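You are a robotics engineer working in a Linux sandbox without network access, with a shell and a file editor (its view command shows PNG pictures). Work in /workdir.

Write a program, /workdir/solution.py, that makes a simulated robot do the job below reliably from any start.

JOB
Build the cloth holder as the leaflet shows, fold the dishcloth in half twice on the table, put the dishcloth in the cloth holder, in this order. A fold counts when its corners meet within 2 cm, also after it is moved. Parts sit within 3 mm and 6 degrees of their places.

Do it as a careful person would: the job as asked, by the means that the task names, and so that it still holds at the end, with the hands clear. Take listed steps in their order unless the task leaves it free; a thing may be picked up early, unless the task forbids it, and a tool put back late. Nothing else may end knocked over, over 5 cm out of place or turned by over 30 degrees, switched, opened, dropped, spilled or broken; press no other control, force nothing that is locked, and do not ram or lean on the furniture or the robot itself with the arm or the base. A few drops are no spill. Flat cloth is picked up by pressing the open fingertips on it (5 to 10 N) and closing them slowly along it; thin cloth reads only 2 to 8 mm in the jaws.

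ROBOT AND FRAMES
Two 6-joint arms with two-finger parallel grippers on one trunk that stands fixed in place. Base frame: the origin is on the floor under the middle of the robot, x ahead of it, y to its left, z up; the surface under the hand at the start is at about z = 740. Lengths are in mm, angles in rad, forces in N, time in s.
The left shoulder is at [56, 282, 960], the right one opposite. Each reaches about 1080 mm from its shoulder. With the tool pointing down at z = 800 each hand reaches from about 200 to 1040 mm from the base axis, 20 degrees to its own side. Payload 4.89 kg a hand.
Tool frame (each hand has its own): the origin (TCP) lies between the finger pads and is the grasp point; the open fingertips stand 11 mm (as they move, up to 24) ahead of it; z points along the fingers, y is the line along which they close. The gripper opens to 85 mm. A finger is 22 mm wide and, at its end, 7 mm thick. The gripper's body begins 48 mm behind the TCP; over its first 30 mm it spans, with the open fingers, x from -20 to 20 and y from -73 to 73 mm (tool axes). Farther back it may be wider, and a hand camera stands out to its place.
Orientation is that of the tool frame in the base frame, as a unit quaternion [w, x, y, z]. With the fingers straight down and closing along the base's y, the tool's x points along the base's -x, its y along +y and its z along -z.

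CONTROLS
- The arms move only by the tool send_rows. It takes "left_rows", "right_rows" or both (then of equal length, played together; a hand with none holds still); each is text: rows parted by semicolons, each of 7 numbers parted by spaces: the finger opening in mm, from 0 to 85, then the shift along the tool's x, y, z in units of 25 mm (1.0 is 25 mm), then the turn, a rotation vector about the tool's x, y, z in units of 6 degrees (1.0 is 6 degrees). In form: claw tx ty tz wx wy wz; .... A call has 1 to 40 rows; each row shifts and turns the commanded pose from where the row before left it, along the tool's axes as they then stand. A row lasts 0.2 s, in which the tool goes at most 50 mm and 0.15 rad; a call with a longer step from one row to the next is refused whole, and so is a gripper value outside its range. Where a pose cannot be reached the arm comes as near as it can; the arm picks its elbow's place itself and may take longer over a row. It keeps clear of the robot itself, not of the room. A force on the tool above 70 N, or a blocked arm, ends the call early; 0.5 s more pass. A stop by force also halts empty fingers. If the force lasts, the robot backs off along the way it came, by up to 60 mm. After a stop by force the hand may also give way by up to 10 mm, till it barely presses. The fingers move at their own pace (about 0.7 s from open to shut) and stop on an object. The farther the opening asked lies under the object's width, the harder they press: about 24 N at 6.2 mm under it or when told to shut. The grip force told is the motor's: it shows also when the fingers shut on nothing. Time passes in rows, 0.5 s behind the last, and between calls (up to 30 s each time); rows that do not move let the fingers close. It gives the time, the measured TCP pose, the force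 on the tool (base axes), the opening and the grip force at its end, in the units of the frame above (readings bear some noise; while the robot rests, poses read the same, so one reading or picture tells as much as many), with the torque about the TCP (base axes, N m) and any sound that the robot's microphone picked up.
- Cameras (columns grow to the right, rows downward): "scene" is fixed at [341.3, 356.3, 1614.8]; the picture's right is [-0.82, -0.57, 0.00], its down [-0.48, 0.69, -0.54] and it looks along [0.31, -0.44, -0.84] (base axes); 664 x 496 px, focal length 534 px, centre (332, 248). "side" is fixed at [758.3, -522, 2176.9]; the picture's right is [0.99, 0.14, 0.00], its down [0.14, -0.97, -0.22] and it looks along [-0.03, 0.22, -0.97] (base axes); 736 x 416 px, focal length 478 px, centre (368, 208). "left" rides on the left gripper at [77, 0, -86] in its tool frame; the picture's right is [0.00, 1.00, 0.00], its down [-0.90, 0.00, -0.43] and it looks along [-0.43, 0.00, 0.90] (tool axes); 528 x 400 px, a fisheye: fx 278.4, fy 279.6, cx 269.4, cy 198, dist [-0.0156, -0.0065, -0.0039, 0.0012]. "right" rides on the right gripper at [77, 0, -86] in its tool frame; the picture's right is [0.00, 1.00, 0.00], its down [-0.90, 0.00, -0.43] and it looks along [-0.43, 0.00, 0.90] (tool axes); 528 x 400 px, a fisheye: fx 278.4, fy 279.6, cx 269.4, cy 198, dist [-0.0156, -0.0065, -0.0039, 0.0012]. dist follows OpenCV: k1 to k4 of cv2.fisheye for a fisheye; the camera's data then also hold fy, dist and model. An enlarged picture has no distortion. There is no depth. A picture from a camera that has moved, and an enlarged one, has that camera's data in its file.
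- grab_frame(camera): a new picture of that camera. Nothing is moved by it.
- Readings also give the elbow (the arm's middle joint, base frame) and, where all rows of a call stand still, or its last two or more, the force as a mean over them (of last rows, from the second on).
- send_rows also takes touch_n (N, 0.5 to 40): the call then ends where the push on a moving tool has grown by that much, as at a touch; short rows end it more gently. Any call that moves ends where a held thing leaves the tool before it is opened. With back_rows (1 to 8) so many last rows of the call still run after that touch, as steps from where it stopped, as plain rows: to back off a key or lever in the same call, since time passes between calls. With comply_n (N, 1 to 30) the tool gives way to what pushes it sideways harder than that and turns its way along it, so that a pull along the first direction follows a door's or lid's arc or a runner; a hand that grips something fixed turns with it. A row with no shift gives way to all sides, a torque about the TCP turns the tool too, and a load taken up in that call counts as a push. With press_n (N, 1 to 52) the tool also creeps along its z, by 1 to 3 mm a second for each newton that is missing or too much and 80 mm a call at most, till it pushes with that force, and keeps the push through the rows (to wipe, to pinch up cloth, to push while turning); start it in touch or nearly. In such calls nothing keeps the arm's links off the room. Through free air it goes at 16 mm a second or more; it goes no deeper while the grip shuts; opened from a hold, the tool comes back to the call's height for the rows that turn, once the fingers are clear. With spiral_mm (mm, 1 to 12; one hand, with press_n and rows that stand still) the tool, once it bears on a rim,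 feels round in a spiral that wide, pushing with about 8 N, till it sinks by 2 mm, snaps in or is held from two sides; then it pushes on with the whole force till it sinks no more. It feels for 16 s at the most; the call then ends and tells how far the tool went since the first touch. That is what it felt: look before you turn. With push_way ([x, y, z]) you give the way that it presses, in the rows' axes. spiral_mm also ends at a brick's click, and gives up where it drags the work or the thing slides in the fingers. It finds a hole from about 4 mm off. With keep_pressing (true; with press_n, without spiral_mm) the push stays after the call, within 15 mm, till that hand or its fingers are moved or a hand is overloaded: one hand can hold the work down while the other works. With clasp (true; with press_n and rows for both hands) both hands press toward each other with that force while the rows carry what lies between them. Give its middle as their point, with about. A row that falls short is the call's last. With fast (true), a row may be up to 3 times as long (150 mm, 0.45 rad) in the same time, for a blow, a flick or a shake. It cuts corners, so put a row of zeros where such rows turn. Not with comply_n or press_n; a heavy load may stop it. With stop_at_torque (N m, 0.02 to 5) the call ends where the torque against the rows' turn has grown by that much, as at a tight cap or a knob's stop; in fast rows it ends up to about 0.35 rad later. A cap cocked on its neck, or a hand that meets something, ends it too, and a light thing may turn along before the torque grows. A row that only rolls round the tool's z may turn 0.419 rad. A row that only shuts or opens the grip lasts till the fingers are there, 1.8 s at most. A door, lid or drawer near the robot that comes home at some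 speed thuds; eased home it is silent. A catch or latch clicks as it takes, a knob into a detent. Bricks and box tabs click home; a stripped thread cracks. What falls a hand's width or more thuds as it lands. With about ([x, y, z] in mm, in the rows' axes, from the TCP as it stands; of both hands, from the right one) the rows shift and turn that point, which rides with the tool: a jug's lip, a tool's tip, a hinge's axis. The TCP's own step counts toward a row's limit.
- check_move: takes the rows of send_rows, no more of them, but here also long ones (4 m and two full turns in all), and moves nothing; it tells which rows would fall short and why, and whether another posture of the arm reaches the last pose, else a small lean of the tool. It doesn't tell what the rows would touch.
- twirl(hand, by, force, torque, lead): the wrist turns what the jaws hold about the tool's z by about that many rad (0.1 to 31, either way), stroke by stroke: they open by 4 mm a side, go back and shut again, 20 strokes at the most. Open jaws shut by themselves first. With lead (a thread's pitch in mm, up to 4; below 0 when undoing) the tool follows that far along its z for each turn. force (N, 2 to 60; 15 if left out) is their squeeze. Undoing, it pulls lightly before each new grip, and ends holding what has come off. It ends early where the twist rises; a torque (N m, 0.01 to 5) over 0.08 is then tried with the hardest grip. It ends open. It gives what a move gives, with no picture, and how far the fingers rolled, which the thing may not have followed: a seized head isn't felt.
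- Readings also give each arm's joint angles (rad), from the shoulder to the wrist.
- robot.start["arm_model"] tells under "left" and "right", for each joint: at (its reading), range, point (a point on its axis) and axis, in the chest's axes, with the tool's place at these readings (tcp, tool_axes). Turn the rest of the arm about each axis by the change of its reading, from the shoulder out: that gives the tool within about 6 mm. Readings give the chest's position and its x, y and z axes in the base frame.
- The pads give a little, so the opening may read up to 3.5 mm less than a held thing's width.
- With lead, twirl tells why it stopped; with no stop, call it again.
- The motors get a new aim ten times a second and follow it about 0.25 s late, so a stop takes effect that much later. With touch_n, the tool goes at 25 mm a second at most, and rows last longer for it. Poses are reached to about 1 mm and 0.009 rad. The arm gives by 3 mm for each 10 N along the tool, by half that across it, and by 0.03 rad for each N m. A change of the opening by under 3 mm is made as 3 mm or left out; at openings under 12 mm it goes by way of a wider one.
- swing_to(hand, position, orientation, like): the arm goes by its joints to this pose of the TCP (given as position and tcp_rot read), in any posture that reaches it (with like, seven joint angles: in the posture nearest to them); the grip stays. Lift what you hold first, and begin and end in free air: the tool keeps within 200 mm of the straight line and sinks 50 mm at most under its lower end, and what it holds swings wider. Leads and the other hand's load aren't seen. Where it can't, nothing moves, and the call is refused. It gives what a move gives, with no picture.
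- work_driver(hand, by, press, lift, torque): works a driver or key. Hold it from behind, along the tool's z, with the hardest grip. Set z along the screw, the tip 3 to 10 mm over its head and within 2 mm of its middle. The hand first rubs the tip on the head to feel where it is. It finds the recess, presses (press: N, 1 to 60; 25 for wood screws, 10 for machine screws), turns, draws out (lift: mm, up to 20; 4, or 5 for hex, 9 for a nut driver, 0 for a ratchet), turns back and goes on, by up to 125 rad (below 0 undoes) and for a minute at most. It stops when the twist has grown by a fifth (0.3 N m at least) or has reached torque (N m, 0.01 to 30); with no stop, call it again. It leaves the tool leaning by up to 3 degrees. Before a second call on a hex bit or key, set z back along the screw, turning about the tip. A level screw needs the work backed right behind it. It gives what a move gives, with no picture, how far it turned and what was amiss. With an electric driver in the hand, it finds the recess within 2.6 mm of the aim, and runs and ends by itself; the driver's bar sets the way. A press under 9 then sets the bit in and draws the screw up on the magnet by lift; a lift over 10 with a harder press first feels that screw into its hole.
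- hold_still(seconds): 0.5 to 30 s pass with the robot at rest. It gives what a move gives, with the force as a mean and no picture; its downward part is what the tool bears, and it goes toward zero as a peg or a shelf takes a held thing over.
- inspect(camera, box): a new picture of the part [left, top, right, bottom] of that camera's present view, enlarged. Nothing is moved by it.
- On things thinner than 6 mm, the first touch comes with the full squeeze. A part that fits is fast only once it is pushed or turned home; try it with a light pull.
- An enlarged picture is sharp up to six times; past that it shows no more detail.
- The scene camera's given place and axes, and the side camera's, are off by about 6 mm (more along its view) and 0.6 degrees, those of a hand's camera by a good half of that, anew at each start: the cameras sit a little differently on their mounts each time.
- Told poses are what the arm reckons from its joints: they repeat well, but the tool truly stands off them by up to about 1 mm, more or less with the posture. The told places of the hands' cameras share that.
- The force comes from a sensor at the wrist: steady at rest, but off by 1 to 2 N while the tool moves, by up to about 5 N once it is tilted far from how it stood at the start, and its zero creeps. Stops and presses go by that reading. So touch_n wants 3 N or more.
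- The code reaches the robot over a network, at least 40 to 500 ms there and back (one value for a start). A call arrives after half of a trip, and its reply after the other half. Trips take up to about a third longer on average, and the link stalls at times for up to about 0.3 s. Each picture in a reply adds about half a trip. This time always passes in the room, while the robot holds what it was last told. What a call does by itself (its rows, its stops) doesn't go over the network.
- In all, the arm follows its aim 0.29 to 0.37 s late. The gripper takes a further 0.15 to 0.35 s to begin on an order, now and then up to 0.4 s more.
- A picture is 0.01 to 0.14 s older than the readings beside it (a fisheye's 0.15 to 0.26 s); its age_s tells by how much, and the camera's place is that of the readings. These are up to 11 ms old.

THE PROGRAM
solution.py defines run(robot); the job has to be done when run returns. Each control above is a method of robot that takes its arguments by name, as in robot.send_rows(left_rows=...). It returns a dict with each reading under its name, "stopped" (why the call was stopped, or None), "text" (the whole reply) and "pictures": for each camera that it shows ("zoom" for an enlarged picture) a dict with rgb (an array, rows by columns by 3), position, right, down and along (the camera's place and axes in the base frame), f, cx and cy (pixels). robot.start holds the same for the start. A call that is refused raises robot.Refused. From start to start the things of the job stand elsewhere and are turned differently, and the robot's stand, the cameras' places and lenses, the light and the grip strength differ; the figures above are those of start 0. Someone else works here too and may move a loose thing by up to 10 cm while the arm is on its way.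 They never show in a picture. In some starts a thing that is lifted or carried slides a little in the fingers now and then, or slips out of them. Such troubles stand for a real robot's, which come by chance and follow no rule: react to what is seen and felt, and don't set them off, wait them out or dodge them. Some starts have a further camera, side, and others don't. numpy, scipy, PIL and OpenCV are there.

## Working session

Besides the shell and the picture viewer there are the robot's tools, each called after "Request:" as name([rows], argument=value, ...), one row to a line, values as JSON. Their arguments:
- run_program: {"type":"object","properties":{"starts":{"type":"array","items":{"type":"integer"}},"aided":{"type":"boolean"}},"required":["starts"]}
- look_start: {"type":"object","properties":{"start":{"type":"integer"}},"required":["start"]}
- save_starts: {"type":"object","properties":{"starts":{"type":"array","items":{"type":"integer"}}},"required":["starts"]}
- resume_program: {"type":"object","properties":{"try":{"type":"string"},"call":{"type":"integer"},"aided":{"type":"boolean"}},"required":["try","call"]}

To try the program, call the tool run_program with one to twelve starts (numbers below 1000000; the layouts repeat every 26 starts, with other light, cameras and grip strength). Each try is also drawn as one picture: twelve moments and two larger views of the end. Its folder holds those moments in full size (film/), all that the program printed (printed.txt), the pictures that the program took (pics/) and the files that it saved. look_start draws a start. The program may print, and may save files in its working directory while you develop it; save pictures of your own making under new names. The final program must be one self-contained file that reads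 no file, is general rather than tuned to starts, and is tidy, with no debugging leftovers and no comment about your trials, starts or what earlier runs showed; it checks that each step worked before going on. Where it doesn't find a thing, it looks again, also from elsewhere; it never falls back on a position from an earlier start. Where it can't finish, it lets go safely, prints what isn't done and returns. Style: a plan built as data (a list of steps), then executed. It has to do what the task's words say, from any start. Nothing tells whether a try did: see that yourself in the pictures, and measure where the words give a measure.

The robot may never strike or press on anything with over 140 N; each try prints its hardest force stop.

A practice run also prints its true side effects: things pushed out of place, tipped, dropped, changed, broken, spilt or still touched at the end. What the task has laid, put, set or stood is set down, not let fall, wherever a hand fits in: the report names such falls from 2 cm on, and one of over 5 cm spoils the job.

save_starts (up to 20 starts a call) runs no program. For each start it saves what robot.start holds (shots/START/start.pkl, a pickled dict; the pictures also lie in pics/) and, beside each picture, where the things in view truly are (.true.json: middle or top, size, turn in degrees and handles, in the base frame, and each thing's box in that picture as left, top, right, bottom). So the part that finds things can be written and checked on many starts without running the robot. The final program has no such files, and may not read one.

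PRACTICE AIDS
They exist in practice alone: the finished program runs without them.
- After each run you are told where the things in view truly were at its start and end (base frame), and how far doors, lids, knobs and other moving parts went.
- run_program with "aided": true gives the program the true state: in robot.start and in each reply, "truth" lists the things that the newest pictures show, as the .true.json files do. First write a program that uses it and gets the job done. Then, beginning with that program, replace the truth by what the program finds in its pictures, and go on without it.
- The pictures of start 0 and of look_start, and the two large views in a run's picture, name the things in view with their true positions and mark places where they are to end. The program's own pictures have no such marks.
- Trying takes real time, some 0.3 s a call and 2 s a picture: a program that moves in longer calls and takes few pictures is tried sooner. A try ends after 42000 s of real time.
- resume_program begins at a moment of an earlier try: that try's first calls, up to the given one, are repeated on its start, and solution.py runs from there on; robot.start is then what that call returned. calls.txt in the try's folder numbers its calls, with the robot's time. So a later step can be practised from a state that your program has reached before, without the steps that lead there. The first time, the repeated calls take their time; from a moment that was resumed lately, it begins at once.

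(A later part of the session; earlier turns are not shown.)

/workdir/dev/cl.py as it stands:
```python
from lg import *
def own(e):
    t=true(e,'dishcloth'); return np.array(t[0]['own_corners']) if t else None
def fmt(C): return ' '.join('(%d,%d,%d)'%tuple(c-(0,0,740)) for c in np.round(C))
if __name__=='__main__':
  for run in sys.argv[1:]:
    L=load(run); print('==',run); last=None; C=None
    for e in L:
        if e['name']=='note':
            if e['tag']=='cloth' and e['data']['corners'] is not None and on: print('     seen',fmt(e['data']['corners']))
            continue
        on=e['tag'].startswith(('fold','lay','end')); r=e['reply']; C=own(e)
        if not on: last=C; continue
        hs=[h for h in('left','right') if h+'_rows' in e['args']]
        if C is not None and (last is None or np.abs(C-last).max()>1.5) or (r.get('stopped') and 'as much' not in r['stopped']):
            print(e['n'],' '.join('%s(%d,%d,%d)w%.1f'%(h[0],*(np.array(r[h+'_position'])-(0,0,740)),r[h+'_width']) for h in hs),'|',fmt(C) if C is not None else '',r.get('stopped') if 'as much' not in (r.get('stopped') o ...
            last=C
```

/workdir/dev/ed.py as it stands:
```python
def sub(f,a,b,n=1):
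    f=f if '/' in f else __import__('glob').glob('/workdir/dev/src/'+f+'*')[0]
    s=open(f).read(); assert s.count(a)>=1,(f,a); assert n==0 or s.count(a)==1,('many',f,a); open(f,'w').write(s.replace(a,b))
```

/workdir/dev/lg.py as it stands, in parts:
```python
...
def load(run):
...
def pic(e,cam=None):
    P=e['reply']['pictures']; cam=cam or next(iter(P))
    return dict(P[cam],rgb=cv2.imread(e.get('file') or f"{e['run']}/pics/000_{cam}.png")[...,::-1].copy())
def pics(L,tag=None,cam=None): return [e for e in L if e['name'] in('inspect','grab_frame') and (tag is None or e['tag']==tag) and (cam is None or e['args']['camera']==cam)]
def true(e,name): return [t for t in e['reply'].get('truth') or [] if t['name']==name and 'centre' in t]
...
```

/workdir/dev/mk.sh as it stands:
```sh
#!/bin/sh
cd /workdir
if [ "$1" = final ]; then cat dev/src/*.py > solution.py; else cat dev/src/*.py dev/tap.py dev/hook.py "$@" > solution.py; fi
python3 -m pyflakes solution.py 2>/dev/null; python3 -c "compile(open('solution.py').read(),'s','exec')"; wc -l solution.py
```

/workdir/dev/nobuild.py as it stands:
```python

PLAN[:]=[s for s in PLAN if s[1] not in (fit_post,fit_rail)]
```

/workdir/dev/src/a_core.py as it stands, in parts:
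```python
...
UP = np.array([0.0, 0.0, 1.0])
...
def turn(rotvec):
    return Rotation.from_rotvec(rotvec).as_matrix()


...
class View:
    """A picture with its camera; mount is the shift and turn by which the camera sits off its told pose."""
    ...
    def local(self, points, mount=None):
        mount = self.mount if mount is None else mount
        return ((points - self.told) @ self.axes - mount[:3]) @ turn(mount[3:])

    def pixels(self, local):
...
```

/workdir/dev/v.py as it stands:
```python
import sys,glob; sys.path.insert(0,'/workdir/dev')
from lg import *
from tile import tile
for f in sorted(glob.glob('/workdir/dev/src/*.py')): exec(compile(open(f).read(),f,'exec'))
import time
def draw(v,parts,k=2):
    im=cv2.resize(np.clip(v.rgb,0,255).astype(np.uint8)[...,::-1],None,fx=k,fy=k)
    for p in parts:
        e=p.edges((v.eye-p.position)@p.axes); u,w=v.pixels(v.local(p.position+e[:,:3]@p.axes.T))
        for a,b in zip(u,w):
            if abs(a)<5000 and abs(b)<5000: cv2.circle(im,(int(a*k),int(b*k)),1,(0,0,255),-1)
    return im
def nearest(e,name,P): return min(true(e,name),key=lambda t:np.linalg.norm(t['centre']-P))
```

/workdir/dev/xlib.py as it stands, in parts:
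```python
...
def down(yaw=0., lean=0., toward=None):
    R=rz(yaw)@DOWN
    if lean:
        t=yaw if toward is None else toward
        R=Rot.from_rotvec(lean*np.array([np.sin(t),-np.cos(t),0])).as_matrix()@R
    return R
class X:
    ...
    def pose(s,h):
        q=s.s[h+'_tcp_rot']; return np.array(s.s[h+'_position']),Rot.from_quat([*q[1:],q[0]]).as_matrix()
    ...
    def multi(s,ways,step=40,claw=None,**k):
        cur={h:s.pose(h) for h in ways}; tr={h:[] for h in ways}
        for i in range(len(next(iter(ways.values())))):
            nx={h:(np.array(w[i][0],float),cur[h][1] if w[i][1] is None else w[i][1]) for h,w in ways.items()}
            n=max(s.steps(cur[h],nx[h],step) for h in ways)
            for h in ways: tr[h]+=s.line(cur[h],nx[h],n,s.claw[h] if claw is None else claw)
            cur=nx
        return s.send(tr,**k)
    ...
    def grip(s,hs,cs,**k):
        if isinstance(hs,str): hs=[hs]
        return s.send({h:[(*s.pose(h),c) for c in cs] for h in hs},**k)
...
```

Request:
run_program(starts=[43,2,40,26], aided=true)

```text
start 43: the program ran to its end; ended at 263 s after 107 calls; force stops 0; side effects: none; picture: runs/019_start43/film.png
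truly, at the start (base frame, mm): cloth holder middle [869.0, 203.0, 754.0], turned -94.0 degrees; corner post middle [712.0, -346.0, 784.0], turned -95.0 degrees; corner post middle [772.0, -352.0, 784.0], turned -95.0 degrees; corner post middle [832.0, -357.0, 784.0], turned -95.0 degrees; corner post middle [891.0, -362.0, 784.0], turned -95.0 degrees; holder rail middle [737.0, -608.0, 753.0], turned -140.0 degrees; holder rail middle [792.0, -469.0, 757.0], turned -95.0 degrees; holder rail middle [796.0, -414.0, 757.0], turned -95.0 degrees; dishcloth middle [806.0, -131.0, 743.0], its own corners [[651.0, 27.0, 743.0], [648.0, -275.0, 745.0], [952.0, -283.0, 743.0], [954.0, 19.0, 743.0]], 100% lying open; table top [995.0, -140.0, 740.0], turned 90.0 degrees; cloth holder top [869.0, 203.0, 754.0], turned -94.0 degrees; rail board middle [794.0, -439.0, 750.0], turned -95.0 degrees
truly, at the end (base frame, mm): cloth holder middle [761.0, 190.0, 754.0], turned -88.0 degrees; corner post middle [713.0, -354.0, 784.0], turned -94.0 degrees; corner post middle [772.0, -352.0, 784.0], turned -95.0 degrees; corner post middle [832.0, -357.0, 784.0], turned -95.0 degrees; corner post middle [891.0, -362.0, 784.0], turned -95.0 degrees; holder rail middle [737.0, -608.0, 753.0], turned -140.0 degrees; holder rail middle [792.0, -469.0, 757.0], turned -95.0 degrees; holder rail middle [796.0, -414.0, 757.0], turned -95.0 degrees; dishcloth middle [755.0, 182.0, 767.0], its own corners [[673.0, 116.0, 772.0], [684.0, 106.0, 757.0], [694.0, 105.0, 763.0], [696.0, 105.0, 769.0]], 28% lying open; table top [995.0, -140.0, 740.0], turned 90.0 degrees; cloth holder top [761.0, 190.0, 754.0], turned -88.0 degrees
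slide the base clear of the dishcloth: a move was stopped in row 16 (left hand): the held thing left the tool; the commanded pose is now the measured one
fold the dishcloth in half: a move was stopped in row 4 (right hand): the held thing left the tool; the commanded pose is now the measured one
wall 500

start 2: the program ran to its end; ended at 272 s after 111 calls; force stops 0; side effects: none; picture: runs/019_start2/film.png
truly, at the start (base frame, mm): cloth holder middle [641.0, 167.0, 754.0], turned -88.0 degrees; corner post middle [505.0, -355.0, 784.0], turned -90.0 degrees; corner post middle [565.0, -355.0, 784.0], turned -90.0 degrees; corner post middle [625.0, -355.0, 784.0], turned -90.0 degrees; corner post middle [685.0, -355.0, 784.0], turned -90.0 degrees; holder rail middle [576.0, -589.0, 747.0], turned 81.0 degrees; holder rail middle [595.0, -470.0, 757.0], turned -90.0 degrees; holder rail middle [595.0, -415.0, 757.0], turned -90.0 degrees; dishcloth middle [606.0, -131.0, 743.0], its own corners [[451.0, 28.0, 743.0], [448.0, -274.0, 745.0], [752.0, -283.0, 743.0], [754.0, 19.0, 743.0]], 100% lying open; table top [795.0, -140.0, 740.0], turned 90.0 degrees; cloth holder top [641.0, 167.0, 754.0], turned -88.0 degrees; rail board middle [595.0, -440.0, 750.0], turned -90.0 degrees; cloth holder leaflet middle [924.0, -44.0, 873.0], turned -79.0 degrees
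truly, at the end (base frame, mm): cloth holder middle [560.0, 192.0, 754.0], turned -90.0 degrees; corner post middle [505.0, -355.0, 784.0], turned -90.0 degrees; corner post middle [565.0, -355.0, 784.0], turned -90.0 degrees; corner post middle [625.0, -355.0, 784.0], turned -90.0 degrees; corner post middle [685.0, -355.0, 784.0], turned -90.0 degrees; holder rail middle [576.0, -589.0, 747.0], turned 81.0 degrees; holder rail middle [595.0, -470.0, 757.0], turned -90.0 degrees; holder rail middle [595.0, -415.0, 757.0], turned -90.0 degrees; dishcloth middle [574.0, -139.0, 743.0], its own corners [[419.0, 18.0, 743.0], [421.0, -285.0, 745.0], [723.0, -284.0, 743.0], [715.0, 7.0, 743.0]], 100% lying open; table top [795.0, -140.0, 740.0], turned 90.0 degrees; cloth holder top [560.0, 192.0, 754.0], turned -90.0 degrees; cloth holder leaflet middle [924.0, -44.0, 873.0], turned -79.0 degrees; rail board middle [595.0, -440.0, 750.0], turned -90.0 degrees
fold the dishcloth in half: the dishcloth was not pinched
fold the dishcloth in half: a move was stopped in row 3 (right hand): the held thing left the tool; the commanded pose is now the measured one
fold the dishcloth in half: a move was stopped in row 3 (right hand): the held thing left the tool; the commanded pose is now the measured one
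fold the dishcloth in half: a move was stopped in row 3 (left hand): the held thing left the tool; the commanded pose is now the measured one
Not done: fold the dishcloth in half; fold it in half again; lay it into the holder
wall 434

start 40: the program ran to its end; ended at 467 s after 261 calls; force stops 0; side effects: none; picture: runs/019_start40/film.png
truly, at the start (base frame, mm): cloth holder middle [607.0, 98.0, 754.0], turned -84.0 degrees; corner post middle [555.0, -405.0, 784.0], turned -90.0 degrees; corner post middle [615.0, -405.0, 784.0], turned -90.0 degrees; corner post middle [675.0, -405.0, 784.0], turned -90.0 degrees; corner post middle [735.0, -405.0, 784.0], turned -90.0 degrees; holder rail middle [635.0, -653.0, 752.0], turned -114.0 degrees; holder rail middle [645.0, -520.0, 757.0], turned -90.0 degrees; holder rail middle [645.0, -465.0, 757.0], turned -90.0 degrees; dishcloth middle [655.0, -179.0, 743.0], its own corners [[502.0, -25.0, 757.0], [497.0, -321.0, 745.0], [800.0, -332.0, 743.0], [803.0, -30.0, 743.0]], 100% lying open; table top [845.0, -190.0, 740.0], turned 90.0 degrees; cloth holder top [607.0, 98.0, 754.0], turned -84.0 degrees; rail board middle [645.0, -490.0, 750.0], turned -90.0 degrees; cloth holder leaflet middle [977.0, -221.0, 873.0], turned -69.0 degrees
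truly, at the end (base frame, mm): cloth holder middle [590.0, 166.0, 754.0], turned -88.0 degrees; corner post middle [555.0, -405.0, 784.0], turned -90.0 degrees; corner post middle [615.0, -405.0, 784.0], turned -90.0 degrees; corner post middle [675.0, -405.0, 784.0], turned -90.0 degrees; corner post middle [735.0, -405.0, 784.0], turned -90.0 degrees; holder rail middle [635.0, -653.0, 752.0], turned -114.0 degrees; holder rail middle [645.0, -520.0, 757.0], turned -90.0 degrees; holder rail middle [645.0, -465.0, 757.0], turned -90.0 degrees; dishcloth middle [584.0, -131.0, 743.0], its own corners [[481.0, 47.0, 756.0], [411.0, -230.0, 721.0], [697.0, -311.0, 743.0], [755.0, -15.0, 743.0]], 99% lying open; table top [845.0, -190.0, 740.0], turned 90.0 degrees; cloth holder top [590.0, 166.0, 754.0], turned -88.0 degrees; rail board middle [645.0, -490.0, 750.0], turned -90.0 degrees; red t-shirt middle [744.0, 518.0, 742.0], its own corners (two of the hem, then the upper outer ends) [[573.0, 296.0, 742.0], [905.0, 284.0, 742.0], [997.0, 631.0, 743.0], [493.0, 631.0, 742.0]], the middle of its top edge [745.0, 719.0, 742.0], 100% lying open
fold the dishcloth in half: the dishcloth does not come to its place
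fold the dishcloth in half: the dishcloth does not come to its place
fold the dishcloth in half: the dishcloth does not come to its place
fold the dishcloth in half: the dishcloth does not come to its place
Not done: fold the dishcloth in half; fold it in half again; lay it into the holder
wall 845

start 26: the program ran to its end; ended at 270 s after 105 calls; force stops 0; side effects: none; picture: runs/019_start26/film.png
truly, at the start (base frame, mm): cloth holder middle [757.0, 80.0, 754.0], turned -109.0 degrees; corner post middle [640.0, -364.0, 784.0], turned -89.0 degrees; corner post middle [700.0, -363.0, 784.0], turned -89.0 degrees; corner post middle [760.0, -362.0, 784.0], turned -89.0 degrees; corner post middle [820.0, -361.0, 784.0], turned -89.0 degrees; holder rail middle [686.0, -599.0, 754.0], turned 52.0 degrees; holder rail middle [732.0, -477.0, 757.0], turned -89.0 degrees; holder rail middle [731.0, -422.0, 757.0], turned -89.0 degrees; dishcloth middle [756.0, -130.0, 748.0], its own corners [[605.0, 18.0, 783.0], [600.0, -272.0, 745.0], [903.0, -279.0, 743.0], [896.0, 17.0, 743.0]], 99% lying open; table top [945.0, -140.0, 740.0], turned 90.0 degrees; cloth holder top [757.0, 80.0, 754.0], turned -109.0 degrees; rail board middle [732.0, -447.0, 750.0], turned -89.0 degrees; red t-shirt middle [845.0, 567.0, 742.0], its own corners (two of the hem, then the upper outer ends) [[678.0, 335.0, 742.0], [1011.0, 335.0, 742.0], [1097.0, 681.0, 743.0], [592.0, 681.0, 743.0]], the middle of its top edge [845.0, 769.0, 742.0], 100% lying open
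truly, at the end (base frame, mm): cloth holder middle [684.0, 192.0, 754.0], turned -91.0 degrees; corner post middle [640.0, -364.0, 784.0], turned -89.0 degrees; corner post middle [700.0, -363.0, 784.0], turned -89.0 degrees; corner post middle [760.0, -362.0, 784.0], turned -89.0 degrees; corner post middle [820.0, -361.0, 784.0], turned -89.0 degrees; holder rail middle [686.0, -599.0, 754.0], turned 52.0 degrees; holder rail middle [732.0, -477.0, 757.0], turned -89.0 degrees; holder rail middle [731.0, -422.0, 757.0], turned -89.0 degrees; dishcloth middle [666.0, 180.0, 767.0], its own corners [[587.0, 125.0, 773.0], [603.0, 111.0, 757.0], [596.0, 104.0, 762.0], [595.0, 107.0, 768.0]], 27% lying open; table top [945.0, -140.0, 740.0], turned 90.0 degrees; cloth holder top [684.0, 192.0, 754.0], turned -91.0 degrees; rail board middle [732.0, -447.0, 750.0], turned -89.0 degrees
wall 508
```

```bash
cd /workdir/dev; python3 cl.py 019_start43 019_start2 019_start26 | cut -c1-230; python3 cl.py 019_start40 | head -12
```

```text
== 019_start43
     seen (649,27,5) (648,-277,5) (956,-284,5) (957,22,5)
46 r(639,-134,20)w70.3 | (596,17,3) (599,-286,5) (903,-287,3) (899,13,3) 
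     seen (593,16,5) (598,-288,5) (906,-289,5) (902,16,5)
52 l(890,-5,29)w5.9 r(894,-265,27)w5.3 | (613,19,3) (613,-284,5) (895,-281,5) (892,8,3) 
53 l(876,-5,59)w5.6 r(880,-266,58)w0.0 | (613,19,3) (613,-284,5) (914,-281,6) (880,9,34) stopped in row 4 (right hand): the held thing left the tool; the commanded pose is now the measured one
54 l(876,-5,30)w5.6 | (613,19,3) (612,-284,5) (914,-281,6) (881,9,4) 
55 l(875,-5,30)w39.5 | (613,19,3) (612,-284,5) (914,-281,6) (886,15,3) 
56 l(875,-5,150)w39.5 | (613,19,3) (612,-284,5) (914,-281,6) (906,11,3) 
     seen (611,18,5) (612,-286,5) (918,-284,5) (909,15,5)
65 r(639,-134,20)w70.3 | (598,19,3) (597,-284,5) (898,-283,6) (898,7,3) 
     seen (596,19,5) (596,-286,5) (902,-285,5) (900,11,5)
71 l(889,-8,28)w6.7 r(892,-261,27)w5.6 | (611,18,3) (612,-285,5) (892,-278,7) (890,4,2) 
72 l(633,-5,38)w3.9 r(640,-265,38)w1.7 | (605,17,3) (619,-285,5) (653,-282,21) (648,12,20) 
73 l(633,-5,37)w30.0 r(640,-265,38)w30.5 | (605,17,3) (619,-285,5) (640,-283,19) (627,13,31) 
74 l(573,-5,97)w30.0 r(581,-265,97)w30.5 | (605,17,3) (619,-285,5) (637,-283,11) (619,15,14) 
     seen (618,16,14) (638,-283,14) (780,-290,14) (762,15,14)
80 r(693,4,29)w8.4 | (617,38,3) (619,-265,5) (637,-264,11) (632,34,13) 
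81 r(706,-219,47)w7.3 | (630,-179,53) (619,-265,5) (637,-263,10) (644,-190,55) 
82 r(705,-219,51)w7.3 | (628,-177,54) (619,-265,5) (637,-263,10) (643,-189,57) 
83 r(705,-219,51)w35.3 | (623,-253,28) (619,-265,5) (637,-263,10) (640,-260,28) 
84 r(709,-278,111)w35.3 | (622,-254,19) (619,-265,4) (637,-263,10) (638,-263,15) 
     seen (616,-110,25) (621,-255,25) (776,-239,25) (769,-106,25)
     seen (617,-111,25) (621,-255,25) (777,-240,25) (769,-107,25)
92 r(642,-122,30)w70.3 | (576,-194,20) (572,-205,1) (590,-204,9) (592,-203,15) 
93 r(690,-117,235)w70.0 | (576,-194,18) (572,-205,0) (590,-204,9) (591,-203,15) 
     seen (573,-50,25) (574,-195,25) (731,-182,25) (724,-48,25)
100 l(589,-141,28)w10.1 | (582,-193,40) (574,-198,20) (590,-202,17) (591,-201,24) 
101 l(817,172,218)w9.5 | (813,120,230) (802,116,206) (817,113,202) (823,112,214) 
102 l(694,165,47)w9.5 | (689,113,58) (684,108,26) (697,105,32) (700,105,41) 
103 l(708,166,60)w50.4 | (682,116,51) (684,108,26) (696,105,30) (697,106,36) 
104 l(659,163,91)w50.4 | (673,116,32) (684,106,17) (694,105,23) (696,105,29) 
== 019_start2
     seen (449,29,5) (446,-275,5) (754,-284,5) (759,22,5)
40 r(447,-131,20)w70.5 | (404,20,3) (406,-283,5) (710,-285,3) (707,16,3) 
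     seen (402,21,5) (405,-283,5) (713,-286,5) (711,18,5)
46 l(699,-7,27)w2.9 r(701,-261,27)w0.0 | (421,21,3) (421,-282,5) (708,-277,2) (700,6,14) 
48 l(699,-8,27)w40.4 | (421,21,3) (421,-282,5) (708,-277,2) (701,8,8) 
49 l(699,-8,144)w40.8 | (421,21,3) (421,-282,5) (708,-277,2) (721,5,8) 
51 r(701,-261,28)w40.0 | (421,21,3) (421,-281,5) (704,-287,3) (722,5,8) 
52 r(700,-262,145)w40.0 | (421,21,3) (421,-281,5) (721,-287,3) (722,5,8) 
     seen (419,22,5) (419,-282,5) (724,-288,5) (725,4,5)
61 r(446,-129,20)w69.9 | (405,20,3) (408,-283,5) (711,-284,3) (707,8,8) 
     seen (404,21,5) (406,-283,5) (714,-285,5) (709,8,5)
67 l(697,-16,27)w5.2 r(701,-258,28)w4.4 | (421,19,3) (423,-284,5) (708,-277,2) (697,-1,25) 
68 l(684,-16,56)w3.2 r(689,-258,57)w0.0 | (421,20,3) (422,-283,5) (725,-281,3) (685,0,54) stopped in row 3 (right hand): the held thing left the tool; the commanded pose is now the measured one
69 l(684,-16,29)w2.9 | (421,20,3) (422,-283,5) (725,-281,3) (685,-1,27) 
70 l(684,-15,28)w39.6 | (421,20,3) (423,-283,5) (725,-281,3) (696,16,6) 
71 l(684,-15,149)w40.0 | (421,20,3) (423,-283,5) (725,-281,3) (717,13,5) 
     seen (419,21,5) (420,-284,5) (727,-284,5) (720,13,5)
80 r(447,-132,20)w70.5 | (404,19,3) (406,-284,5) (709,-282,3) (707,10,5) 
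     seen (403,20,5) (404,-284,5) (712,-285,5) (710,11,5)
86 l(697,-14,27)w4.0 r(701,-260,28)w4.0 | (420,19,3) (421,-284,5) (708,-275,2) (698,0,18) 
87 l(684,-13,56)w3.6 r(689,-261,57)w0.0 | (419,19,3) (421,-284,5) (723,-283,3) (686,1,47) stopped in row 3 (right hand): the held thing left the tool; the commanded pose is now the measured one
88 l(685,-14,29)w3.6 | (420,20,3) (421,-283,5) (723,-283,3) (686,0,20) 
89 l(685,-14,28)w40.4 | (420,20,3) (421,-283,5) (723,-283,3) (699,6,23) 
90 l(684,-13,150)w40.4 | (420,20,3) (421,-283,5) (723,-283,3) (717,9,3) 
     seen (419,21,5) (418,-284,5) (725,-288,5) (721,10,5)
99 r(447,-131,20)w69.9 | (404,19,3) (407,-284,5) (710,-282,3) (706,9,3) 
     seen (402,19,5) (405,-285,5) (712,-286,5) (710,10,5)
105 l(698,-14,27)w4.8 r(700,-262,27)w4.4 | (419,18,3) (422,-285,5) (707,-277,1) (702,7,2) 
106 l(685,-14,56)w0.0 r(689,-263,57)w0.0 | (419,18,3) (421,-285,5) (723,-284,3) (715,7,3) stopped in row 3 (left hand): the held thing left the tool; the commanded pose is now the measured one
== 019_start26
     seen (602,32,5) (597,-272,5) (906,-281,5) (907,24,5)
64 r(585,-130,19)w70.4 | (543,21,3) (544,-282,5) (848,-285,3) (847,15,3) 
     seen (541,22,5) (542,-282,5) (850,-286,5) (850,18,5)
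70 l(837,-7,28)w3.6 r(839,-262,27)w3.6 | (562,19,3) (566,-284,5) (839,-280,12) (838,13,3) 
71 l(578,-2,38)w3.6 r(585,-261,38)w3.6 | (561,18,3) (570,-281,3) (595,-279,25) (592,18,20) 
72 l(578,-2,38)w29.6 r(585,-261,38)w30.4 | (561,18,3) (570,-283,4) (577,-279,34) (570,14,33) 
73 l(518,-2,98)w29.6 r(525,-262,97)w30.4 | (561,18,3) (570,-283,4) (564,-282,11) (561,17,13) 
     seen (561,19,14) (562,-279,14) (718,-292,14) (715,16,14)
79 r(634,3,29)w8.8 | (576,38,3) (567,-264,4) (562,-263,11) (575,36,14) 
80 r(633,-219,48)w8.8 | (571,-180,44) (567,-264,4) (562,-263,11) (569,-192,58) 
81 r(633,-219,48)w34.8 | (564,-197,54) (567,-264,4) (562,-263,11) (567,-256,29) 
82 r(633,-278,108)w34.8 | (562,-245,22) (567,-264,4) (561,-263,8) (564,-258,15) 
     seen (569,-103,25) (559,-245,25) (712,-244,25) (707,-111,25)
     seen (569,-103,25) (559,-245,25) (713,-245,25) (708,-111,25)
90 r(587,-119,30)w70.8 | (521,-190,19) (528,-208,0) (522,-207,4) (523,-202,11) 
91 r(630,-120,236)w70.8 | (519,-189,17) (527,-208,-1) (521,-207,2) (522,-202,9) 
     seen (519,-49,25) (516,-188,25) (670,-179,25) (657,-46,25)
98 l(533,-134,28)w14.4 | (530,-188,48) (518,-194,2) (511,-197,8) (515,-193,15) 
99 l(739,171,219)w14.0 | (737,118,240) (712,138,166) (712,116,193) (722,109,216) 
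100 l(616,174,47)w14.0 | (612,120,66) (602,116,17) (595,113,20) (596,114,37) 
101 l(630,174,60)w50.0 | (603,125,59) (602,117,17) (596,117,21) (598,115,39) 
102 l(580,174,92)w50.0 | (587,125,33) (603,111,17) (596,104,22) (595,107,28) 
== 019_start40
     seen (474,80,5) (441,-226,5) (740,-281,5) (767,20,5)
65 r(488,-143,19)w71.0 | (472,60,16) (439,-231,5) (738,-280,3) (759,20,3) 
66 r(612,-172,355)w70.4 | (474,58,17) (436,-226,5) (735,-281,3) (763,19,3) 
     seen (476,75,5) (434,-228,5) (737,-282,5) (765,22,5)
75 r(489,-143,19)w71.0 | (476,58,16) (436,-231,4) (735,-280,3) (758,20,3) 
76 r(613,-171,355)w70.4 | (478,57,16) (434,-228,5) (732,-281,3) (761,19,3) 
     seen (474,73,5) (431,-230,5) (735,-283,5) (764,22,5)
85 r(488,-144,19)w71.0 | (478,56,16) (432,-232,4) (732,-282,3) (756,19,3) 
86 r(612,-170,356)w70.4 | (478,56,16) (431,-228,5) (729,-283,3) (759,17,3) 
     seen (480,70,5) (429,-230,5) (732,-284,5) (761,20,5)
95 r(488,-143,19)w71.0 | (478,56,16) (430,-231,3) (729,-283,3) (753,17,3) 
```

View /workdir/runs/019_start40/film.png

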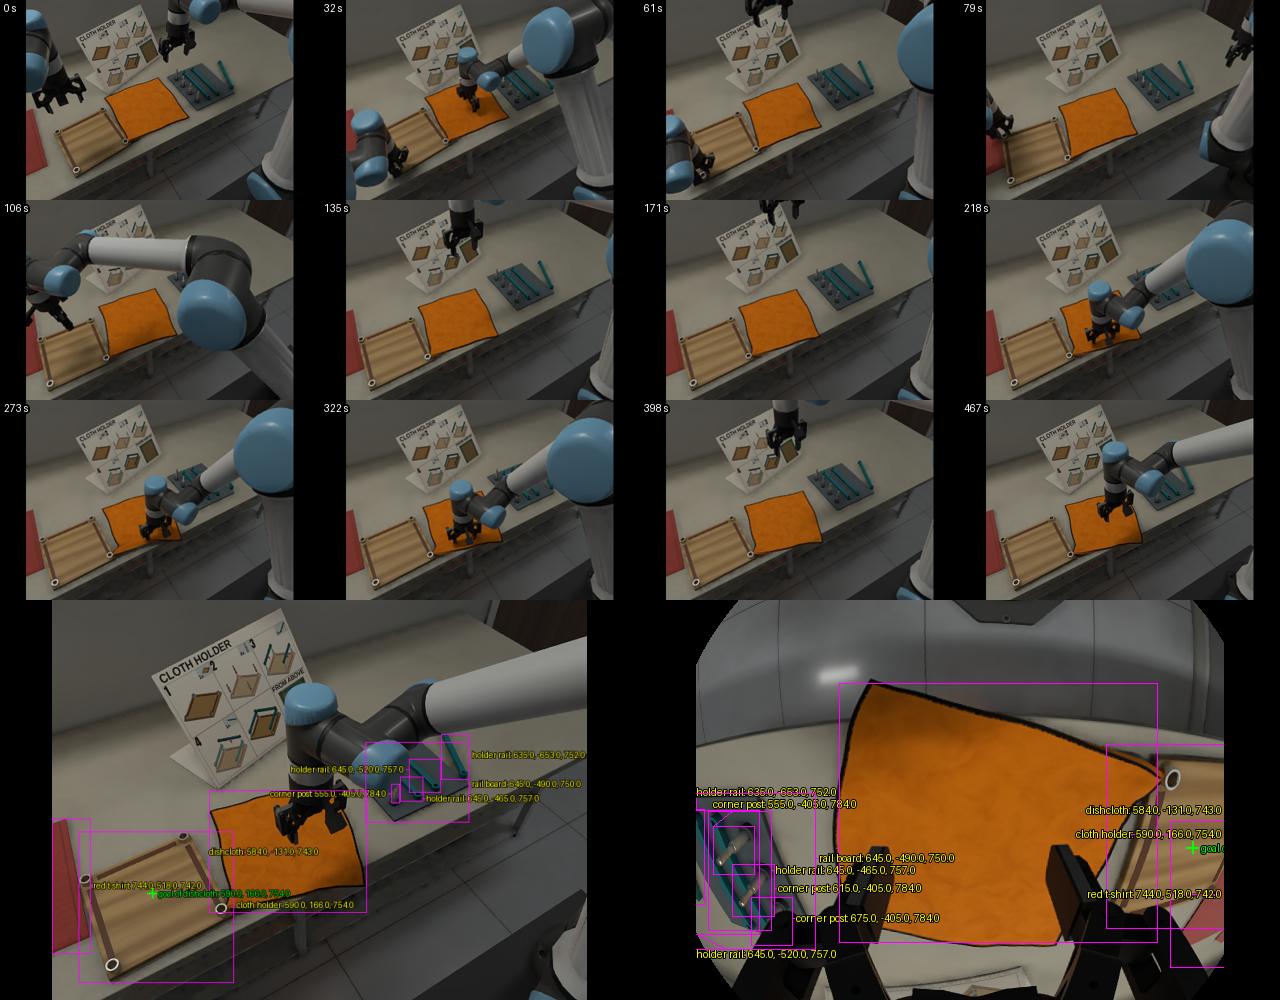

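```bash
cd /workdir/dev; python3 lg.py 019_start40 0 66 | cut -c1-220 | sed 's/slide the base cle//'; python3 lg.py 019_start43 5 16 | cut -c1-250
```

```text
9  send 12.8 l[429.8 693.1 961.4] w85.1 F[ 0.3 -0.6 -0.6] | t-shirt[745, 516, 742] yNone tNone 
11  send 20.9 r[ 650.9 -200.8  754.1] w85.1 F[-0.8 -0.1  3.2] | {'stopped': "stopped in row 17 (right hand): the force on the tool changed by as much as was asked; the commanded pose now lies on the row
15  send 34.4 l[499.9 241.8 781.6] w22.7 F[ 2.  -6.4 -2.4] | holder[602, 138, 754] y-90.0 t0 dishcloth[641, -162, 745] yNone tNone 
16  send 36.4 l[499.8 241.7 781.7] w51.5 F[ 0.4 -0.7 -0.3] | holder[603, 136, 754] y-89.0 t0 dishcloth[642, -162, 744] yNone tNone 
20  send 47.7 r[ 673.  -181.3 1095.4] w85.1 F[ 0.1 -0.3 -0.1] | dishcloth[631, -145, 743] yNone tNone 
29  send 63.0 l[499.5 281.1 780.2] w22.7 F[-0.2 -2.9  0.1] | holder[594, 169, 754] y-95.0 t0 dishcloth[610, -112, 744] yNone tNone 
36  send 79.4 l[708.8 262.8 780.7] w22.7 F[0.5 2.  0.2] | holder[594, 168, 754] y-95.0 t0 dishcloth[609, -112, 744] yNone tNone 
37  send 80.9 l[699.3 279.4 779.7] w22.7 F[ 0.8 -4.4  0.4] | holder[591, 179, 754] y-92.0 t0 dishcloth[609, -110, 744] yNone tNone t-shirt[744, 518, 742] yNone tNone 
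63 fold the dishcloth send 127.8 r[502.7 -79.3 760. ] w70.4 F[-0.2 -0.6  2.6] | {'stopped': "stopped in row 14 (right hand): the force on the tool changed by as much as was asked; the commanded pose now lies on the row's
65 fold the dishcloth send 131.7 r[ 488.7 -143.1  759.7] w71.0 F[0.5 4.4 4.1] | holder[591, 175, 754] y-91.0 t0 dishcloth[604, -115, 744] yNone tNone 
66 fold the dishcloth send 134.5 r[ 612.6 -172.1 1095.3] w70.4 F[ 0.1 -0.3  0.1] | dishcloth[606, -111, 743] yNone tNone 
9 slide the base cle send 11.8 l[769.  310.4 846.5] w52.4 F[-0.1  0.4 -0.1] | t-shirt[895, 566, 742] yNone tNone 
11 slide the base cle send 17.1 l[769.2 311.8 780.5] w22.7 F[0.2 1.8 0.4] | holder[869, 202, 754] y-94.0 t0 
12 slide the base cle send 20.8 l[650.3 289.8 780.1] w0.0 F[-0.2  0.3 -0.1] | holder[803, 207, 754] y-80.0 t0 t-shirt[895, 567, 742] yNone tNone {'stopped': 'stopped in row 16 (left hand): the held thing left the tool; the commanded pose is now the m
```

```bash
cd /workdir/dev; cat tile.py; python3 - <<'E'
from v import *
from cl import own,fmt
L=load('019_start40')
ims=[]
for e in pics(L)[:16]:
    C=own(e); 
    if C is None: continue
    v=View(pic(e),np.zeros(6)); l=v.local(C[0]); u,w=v.pixels(l); r=int(v.lens['f']*45/np.linalg.norm(l))
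    h=true(e,'cloth holder')
    print(e['n'],fmt(C),h and ((C[0]-h[0]['centre'])@turn(np.radians(h[0]['yaw']+90)*UP),h[0]['tilt'],h[0]['foot_top_z']),r)
    if r>50 and 0<u<v.rgb.shape[1] and 0<w<v.rgb.shape[0]:
        ims.append(cv2.resize(cv2.getRectSubPix(cv2.imread(e['file']),(2*r,2*r),(float(u),float(w))),(300,300)))
ims=ims[:12]
while len(ims)%4: ims.append(0*ims[0])
cv2.imwrite('/workdir/view/hook.png',np.vstack([np.hstack(ims[i:i+4]) for i in range(0,len(ims),4)]))
E
```

```text
import sys,cv2,numpy as np,os
def tile(files,out,cols=3,w=None):
    ims=[cv2.imread(f) if isinstance(f,str) else f for f in files]
    if w: ims=[cv2.resize(i,(w,int(i.shape[0]*w/i.shape[1])),interpolation=cv2.INTER_AREA) for i in ims]
    H=max(i.shape[0] for i in ims);W=max(i.shape[1] for i in ims)
    rows=(len(ims)+cols-1)//cols
    o=np.zeros((rows*H,cols*W,3),np.uint8)
    for k,i in enumerate(ims):
        i=i.copy()
        if isinstance(files[k],str): cv2.putText(i,os.path.basename(files[k])[:-4],(3,14),0,.45,(0,255,255),1)
        o[k//cols*H:k//cols*H+i.shape[0],k%cols*W:k%cols*W+i.shape[1]]=i
    cv2.imwrite(out,o)
if __name__=='__main__':
    tile(sys.argv[4:],sys.argv[1],int(sys.argv[2]),int(sys.argv[3]))
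2 (502,-25,17) (497,-321,5) (800,-332,3) (803,-30,3) (array([-117.3, -111.4,    3. ]), 0, [740.0, 768.0]) 22
3 (502,-25,17) (497,-321,5) (800,-332,3) (803,-30,3) (array([-117.3, -111.4,    3. ]), 0, [740.0, 768.0]) 17
5 (502,-25,17) (497,-321,5) (800,-332,3) (803,-30,3) (array([-117.3, -111.4,    3. ]), 0, [740.0, 768.0]) 22
6 (502,-25,17) (497,-321,5) (800,-332,3) (803,-30,3) (array([-117.3, -111.4,    3. ]), 0, [740.0, 768.0]) 17
8 (502,-25,17) (497,-321,5) (800,-332,3) (803,-30,3) (array([-117.3, -111.4,    3. ]), 0, [740.0, 768.0]) 46
18 (488,24,16) (484,-265,5) (780,-327,3) (775,-26,3) (array([-116.9, -110. ,    2. ]), 0, [740.0, 768.0]) 46
21 (487,22,17) (470,-264,5) (766,-311,3) (781,-12,3) (array([-118., -112.,    3.]), 0, [740.0, 768.0]) 40
23 (487,22,17) (470,-264,5) (766,-311,3) (781,-12,3) (array([-118., -112.,    3.]), 0, [740.0, 768.0]) 32
25 (487,22,17) (470,-264,5) (766,-311,3) (781,-12,3) (array([-118., -112.,    3.]), 0, [740.0, 768.0]) 34
33 (469,66,17) (447,-229,5) (739,-281,3) (765,15,3) (array([-115.5, -113.5,    3. ]), 0, [740.0, 768.0]) 46
40 (471,65,17) (444,-224,5) (737,-280,3) (765,16,3) (array([-115.9, -118.1,    3. ]), 0, [740.0, 768.0]) 46
42 (471,65,17) (444,-224,5) (737,-280,3) (765,16,3) (array([-115.9, -118.1,    3. ]), 0, [740.0, 768.0]) 46
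44 (471,65,17) (444,-224,5) (737,-280,3) (765,16,3) (array([-115.9, -118.1,    3. ]), 0, [740.0, 768.0]) 42
46 (471,65,17) (444,-224,5) (737,-280,3) (765,16,3) (array([-115.9, -118.1,    3. ]), 0, [740.0, 768.0]) 52
48 (471,65,17) (444,-224,5) (737,-280,3) (765,16,3) (array([-115.9, -118.1,    3. ]), 0, [740.0, 768.0]) 51
51 (471,65,17) (444,-224,5) (737,-280,3) (765,16,3) (array([-115.9, -118.1,    3. ]), 0, [740.0, 768.0]) 43
```

View /workdir/view/hook.png

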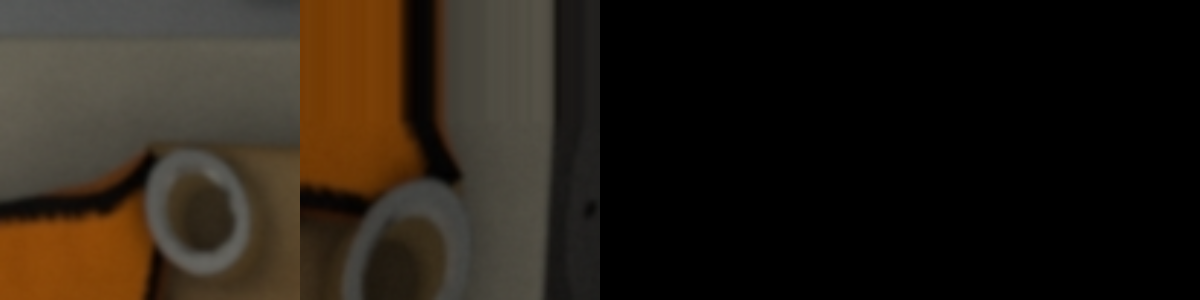

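```bash
cd /workdir
cat > dev/e13.py <<'E'
def run(robot):
    x=X(robot); t0=time.time()
    def own(): return np.array(x.true('dishcloth')[0]['own_corners'])
    H=['left','right']; sg={'left':-1,'right':1}; R=down(np.pi/2); x0=own()[0][0]-45
    def pull():
        C=own(); a=C[:2].mean(0)
        P={h:np.array([a[0]+45,a[1]-sg[h]*115,740]) for h in H}
        x.multi({h:[(x.pose(h)[0]*[1,1,0]+[0,0,850],None),(P[h]+[0,0,110],R),(P[h]+[0,0,27],R)] for h in H},claw=50)
        x.grip(H,[50]*3,press_n=4)
        x.multi({h:[(x.pose(h)[0]+[x0-C[i][0],0,0],None)] for i,h in enumerate(H)},step=15,press_n=4)
    for op,inset,side,press in [(36,28,22,7),(42,34,22,7),(50,42,22,7),(58,50,22,7),(66,58,22,7),(50,58,22,7),(40,48,22,7),(30,38,22,7),(50,34,22,7),(42,34,12,7),(42,34,32,7),(50,42,12,7),(50,42,32,7),(42,34,22,10),(42,34,22,5)]:
        pull(); C=own(); far={'left':C[3],'right':C[2]}
        P={h:np.array([far[h][0]-inset+op/2,far[h][1]+sg[h]*side,740]) for h in H}
        x.multi({h:[(x.pose(h)[0]+[0,0,30],None),(P[h]+[0,0,50],R),(P[h]+[0,0,np.interp(op,[14,36,50,70],[23.6,21,18.5,15])+8],R)] for h in H},claw=op)
        x.grip(H,[op]*4+list(np.linspace(op,0,8)[1:])+[0,0],press_n=press); D=own()
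        S={h:x.pose(h)[0] for h in H}; w={h:x.s[h+'_width'] for h in H}
        def arc(h,t):
            a=S[h]-[0,0,24]; b=np.array([D[H.index(h)][0]+inset,a[1],762])
            tip=a+(b-a)*(1-np.cos(np.pi*t))/2+[0,0,85*np.sin(np.pi*t)]
            Q=down(np.pi/2,0.6*t,0); return tip-Q[:,2]*24,Q
        T=np.linspace(0,1,11)
        x.multi({h:[arc(h,t) for t in T[1:6]] for h in H},step=20); st=x.s['stopped']; E=own(); w2={h:x.s[h+'_width'] for h in H}; S2={h:x.pose(h)[0] for h in H}
        print((op,inset,side,press),*['| %s w %.1f>%.1f drag %d c %s>%s'%(h[0],w[h],w2[h],D[i][0]-C[i][0],np.int32(D[3-i]-S[h]+[0,0,24]),np.int32(E[3-i]-S2[h]+[0,0,24])) for i,h in enumerate(H)],'STOP' if st else '')
        x.multi({h:[arc(h,t) for t in ([0] if st else T[4::-1])] for h in H},step=20)
        x.grip(H,[op]); x.multi({h:[(x.pose(h)[0]+[0,0,10],None),(x.pose(h)[0]+[15,0,50],None)] for h in H},step=15)
    print(time.time()-t0)
E
cat dev/xlib.py dev/e13.py > solution.py
```

```text
(no output)
```

Request:
run_program(starts=[2,16], aided=true)

```text
start 2: the program ran to its end; ended at 407 s after 135 calls; force stops 0; side effects: none; picture: runs/020_start2/film.png
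truly, at the start (base frame, mm): cloth holder middle [641.0, 167.0, 754.0], turned -88.0 degrees; corner post middle [505.0, -355.0, 784.0], turned -90.0 degrees; corner post middle [565.0, -355.0, 784.0], turned -90.0 degrees; corner post middle [625.0, -355.0, 784.0], turned -90.0 degrees; corner post middle [685.0, -355.0, 784.0], turned -90.0 degrees; holder rail middle [576.0, -589.0, 747.0], turned 81.0 degrees; holder rail middle [595.0, -470.0, 757.0], turned -90.0 degrees; holder rail middle [595.0, -415.0, 757.0], turned -90.0 degrees; dishcloth middle [606.0, -131.0, 743.0], its own corners [[451.0, 28.0, 743.0], [448.0, -274.0, 745.0], [752.0, -283.0, 743.0], [754.0, 19.0, 743.0]], 100% lying open; table top [795.0, -140.0, 740.0], turned 90.0 degrees; cloth holder top [641.0, 167.0, 754.0], turned -88.0 degrees; rail board middle [595.0, -440.0, 750.0], turned -90.0 degrees; cloth holder leaflet middle [924.0, -44.0, 873.0], turned -79.0 degrees
truly, at the end (base frame, mm): cloth holder middle [641.0, 167.0, 754.0], turned -88.0 degrees; corner post middle [505.0, -355.0, 784.0], turned -90.0 degrees; corner post middle [565.0, -355.0, 784.0], turned -90.0 degrees; corner post middle [625.0, -355.0, 784.0], turned -90.0 degrees; corner post middle [685.0, -355.0, 784.0], turned -90.0 degrees; holder rail middle [576.0, -589.0, 747.0], turned 81.0 degrees; holder rail middle [595.0, -470.0, 757.0], turned -90.0 degrees; holder rail middle [595.0, -415.0, 757.0], turned -90.0 degrees; dishcloth middle [576.0, -108.0, 743.0], its own corners [[424.0, 51.0, 743.0], [422.0, -252.0, 745.0], [711.0, -258.0, 743.0], [719.0, 38.0, 743.0]], 100% lying open; table top [795.0, -140.0, 740.0], turned 90.0 degrees; cloth holder top [641.0, 167.0, 754.0], turned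 -88.0 degrees; cloth holder leaflet middle [924.0, -44.0, 873.0], turned -79.0 degrees; rail board middle [595.0, -440.0, 750.0], turned -90.0 degrees
(36, 28, 22, 7) | l w 5.2>5.2 drag 16 c [ 1 21  0]>[ 8 21  1] | r w 4.0>4.0 drag 19 c [  0 -15  10]>[  4 -15  10] 
(42, 34, 22, 7) | l w 6.0>5.6 drag 19 c [ 2 21  0]>[ 9 21  0] | r w 6.8>6.0 drag 15 c [  1 -23   2]>[ 10 -22   2] 
(50, 42, 22, 7) | l w 6.8>4.4 drag 19 c [ 0 21  3]>[ 6 21  5] | r w 7.2>4.0 drag 16 c [  2 -21   0]>[  8 -21   1] 
(58, 50, 22, 7) | l w 8.8>4.8 drag 25 c [ 3 21  3]>[ 9 17 -1] | r w 4.4>4.0 drag 25 c [  0 -19   8]>[  5 -19  10] 
(66, 58, 22, 7) | l w 10.0>9.2 drag 27 c [ 3 20  0]>[10 20  2] | r w 4.8>4.8 drag 27 c [  2 -21  -2]>[  8 -21   0] 
(50, 58, 22, 7) | l w 6.4>5.6 drag 17 c [16 20  0]>[20 21 -9] | r w 4.4>4.0 drag 17 c [ 11 -23  -1]>[ 20 -22  -3] 
(40, 48, 22, 7) | l w 6.4>4.0 drag 16 c [14 21  0]>[ 19  22 -10] | r w 6.4>4.0 drag 15 c [ 12 -21  -2]>[ 20 -21  -6] 
(30, 38, 22, 7) | l w 8.1>4.4 drag 21 c [14 20  0]>[ 23  18 -11] | r w 2.9>2.9 drag 10 c [  2 -23  -1]>[  9 -23  -3] 
(50, 34, 22, 7) | l w 5.2>4.4 drag 21 c [ 1 19 14]>[ 3 19 14] | r w 7.2>4.0 drag 19 c [  2 -21   1]>[  8 -20   1] 
(42, 34, 12, 7) | l w 6.4>4.0 drag 17 c [1 9 0]>[8 9 1] | r w 6.4>5.6 drag 16 c [ 0 -9  0]>[ 7 -9  1] 
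(42, 34, 32, 7) | l w 6.4>5.6 drag 17 c [ 6 29  2]>[11 29  4] | r w 6.8>4.0 drag 18 c [  9 -28   1]>[ 15 -28   4] 
(50, 42, 12, 7) | l w 8.5>4.0 drag 18 c [ 2 11  0]>[ 7 12  3] | r w 6.4>5.6 drag 15 c [  0 -13   0]>[  7 -13   2] 
(50, 42, 32, 7) | l w 6.8>6.4 drag 22 c [ 6 29  7]>[ 9 30 10] | r w 7.5>6.0 drag 17 c [  7 -30   2]>[ 11 -30   3] 
(42, 34, 22, 10) | l w 4.0>4.0 drag 17 c [ 1 23  1]>[ 8 23  2] | r w 6.0>5.6 drag 18 c [  1 -20   0]>[  9 -20   0] 
(42, 34, 22, 5) | l w 4.0>4.0 drag 18 c [ 0 22  0]>[ 8 21  1] | r w 6.0>6.0 drag 15 c [  2 -21   0]>[  9 -21   1] 
1301.3747518062592

start 16: the program ran to its end; ended at 402 s after 135 calls; force stops 0; side effects: none; picture: runs/020_start16/film.png
truly, at the start (base frame, mm): cloth holder middle [649.0, 183.0, 754.0], turned -103.0 degrees; corner post middle [555.0, -355.0, 784.0], turned -90.0 degrees; corner post middle [615.0, -355.0, 784.0], turned -90.0 degrees; corner post middle [675.0, -355.0, 784.0], turned -90.0 degrees; corner post middle [735.0, -355.0, 784.0], turned -90.0 degrees; holder rail middle [604.0, -611.0, 754.0], turned -11.0 degrees; holder rail middle [591.0, -457.0, 757.0], turned 89.0 degrees; holder rail middle [645.0, -415.0, 757.0], turned -90.0 degrees; dishcloth middle [656.0, -131.0, 743.0], its own corners [[501.0, 27.0, 743.0], [498.0, -275.0, 745.0], [802.0, -283.0, 743.0], [804.0, 19.0, 743.0]], 100% lying open; table top [845.0, -140.0, 740.0], turned 90.0 degrees; cloth holder top [649.0, 183.0, 754.0], turned -103.0 degrees; rail board middle [645.0, -440.0, 750.0], turned -90.0 degrees
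truly, at the end (base frame, mm): cloth holder middle [649.0, 183.0, 754.0], turned -103.0 degrees; corner post middle [555.0, -355.0, 784.0], turned -90.0 degrees; corner post middle [615.0, -355.0, 784.0], turned -90.0 degrees; corner post middle [675.0, -355.0, 784.0], turned -90.0 degrees; corner post middle [735.0, -355.0, 784.0], turned -90.0 degrees; holder rail middle [604.0, -611.0, 754.0], turned -11.0 degrees; holder rail middle [591.0, -457.0, 757.0], turned 89.0 degrees; holder rail middle [645.0, -415.0, 757.0], turned -90.0 degrees; dishcloth middle [626.0, -124.0, 743.0], its own corners [[473.0, 33.0, 743.0], [473.0, -269.0, 745.0], [764.0, -273.0, 743.0], [765.0, 23.0, 743.0]], 100% lying open; table top [845.0, -140.0, 740.0], turned 90.0 degrees; cloth holder top [649.0, 183.0, 754.0], turned -103.0 degrees; rail board middle [645.0, -440.0, 750.0], turned -90.0 degrees; cloth holder leaflet middle [1001.0, -161.0, 873.0], turned -78.0 degrees
(36, 28, 22, 7) | l w 3.6>3.6 drag 17 c [ 1 21 -1]>[ 8 21  0] | r w 5.3>4.8 drag 19 c [ 1 -6  9]>[ 4 -7 11] 
(42, 34, 22, 7) | l w 6.8>4.1 drag 18 c [ 1 20  0]>[ 6 20  1] | r w 7.7>4.1 drag 16 c [  2 -20   3]>[  7 -20   2] 
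(50, 42, 22, 7) | l w 8.3>4.1 drag 17 c [ 2 19  0]>[ 7 19  2] | r w 7.7>4.1 drag 16 c [  2 -21   0]>[  9 -21   0] 
(58, 50, 22, 7) | l w 8.3>4.4 drag 16 c [-1 21  3]>[ 6 20  4] | r w 4.4>4.4 drag 25 c [  1 -20   7]>[  6 -19   8] 
(66, 58, 22, 7) | l w 6.5>6.0 drag 32 c [ 0 18  7]>[ 5 17  9] | r w 6.0>4.8 drag 24 c [  2 -19  -2]>[  9 -19   0] 
(50, 58, 22, 7) | l w 6.5>5.6 drag 16 c [17 22 -1]>[21 23 -8] | r w 6.0>5.6 drag 15 c [ 12 -23  -2]>[ 20 -22  -9] 
(40, 48, 22, 7) | l w 5.6>5.3 drag 15 c [15 21 -1]>[ 19  22 -10] | r w 5.6>5.3 drag 16 c [ 14 -21  -2]>[ 19 -22  -8] 
(30, 38, 22, 7) | l w 4.1>3.2 drag 14 c [18 19 -1]>[ 37  -5 -19] | r w 3.6>3.2 drag 11 c [  4 -23  -1]>[ 11 -17  -6] 
(50, 34, 22, 7) | l w 4.1>4.1 drag 21 c [ 0 23  2]>[ 6 22  3] | r w 4.1>4.1 drag 23 c [  1 -21   0]>[  7 -21   3] 
(42, 34, 12, 7) | l w 4.1>4.1 drag 17 c [ 0 11  0]>[ 7 12  1] | r w 6.0>5.6 drag 15 c [  1 -10   0]>[ 8 -9  1] 
(42, 34, 32, 7) | l w 7.1>4.1 drag 16 c [ 5 32  2]>[ 5 32  3] | r w 6.0>5.6 drag 17 c [  9 -31   3]>[ 13 -32   4] 
(50, 42, 12, 7) | l w 8.0>6.5 drag 18 c [ 1 10  0]>[ 7 10  3] | r w 8.0>4.1 drag 18 c [  2 -12   2]>[  6 -12   4] 
(50, 42, 32, 7) | l w 5.3>4.4 drag 18 c [ 3 29  0]>[ 7 29  2] | r w 8.3>6.5 drag 19 c [  7 -31   3]>[ 11 -30   4] 
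(42, 34, 22, 10) | l w 6.5>5.6 drag 15 c [ 1 21  1]>[ 7 21  0] | r w 6.5>5.6 drag 17 c [  1 -21   2]>[  9 -21   2] 
(42, 34, 22, 5) | l w 6.8>4.1 drag 17 c [ 2 22  0]>[ 7 22  0] | r w 6.0>5.6 drag 17 c [  2 -21   0]>[  9 -20   1] 
1256.685477256775
```

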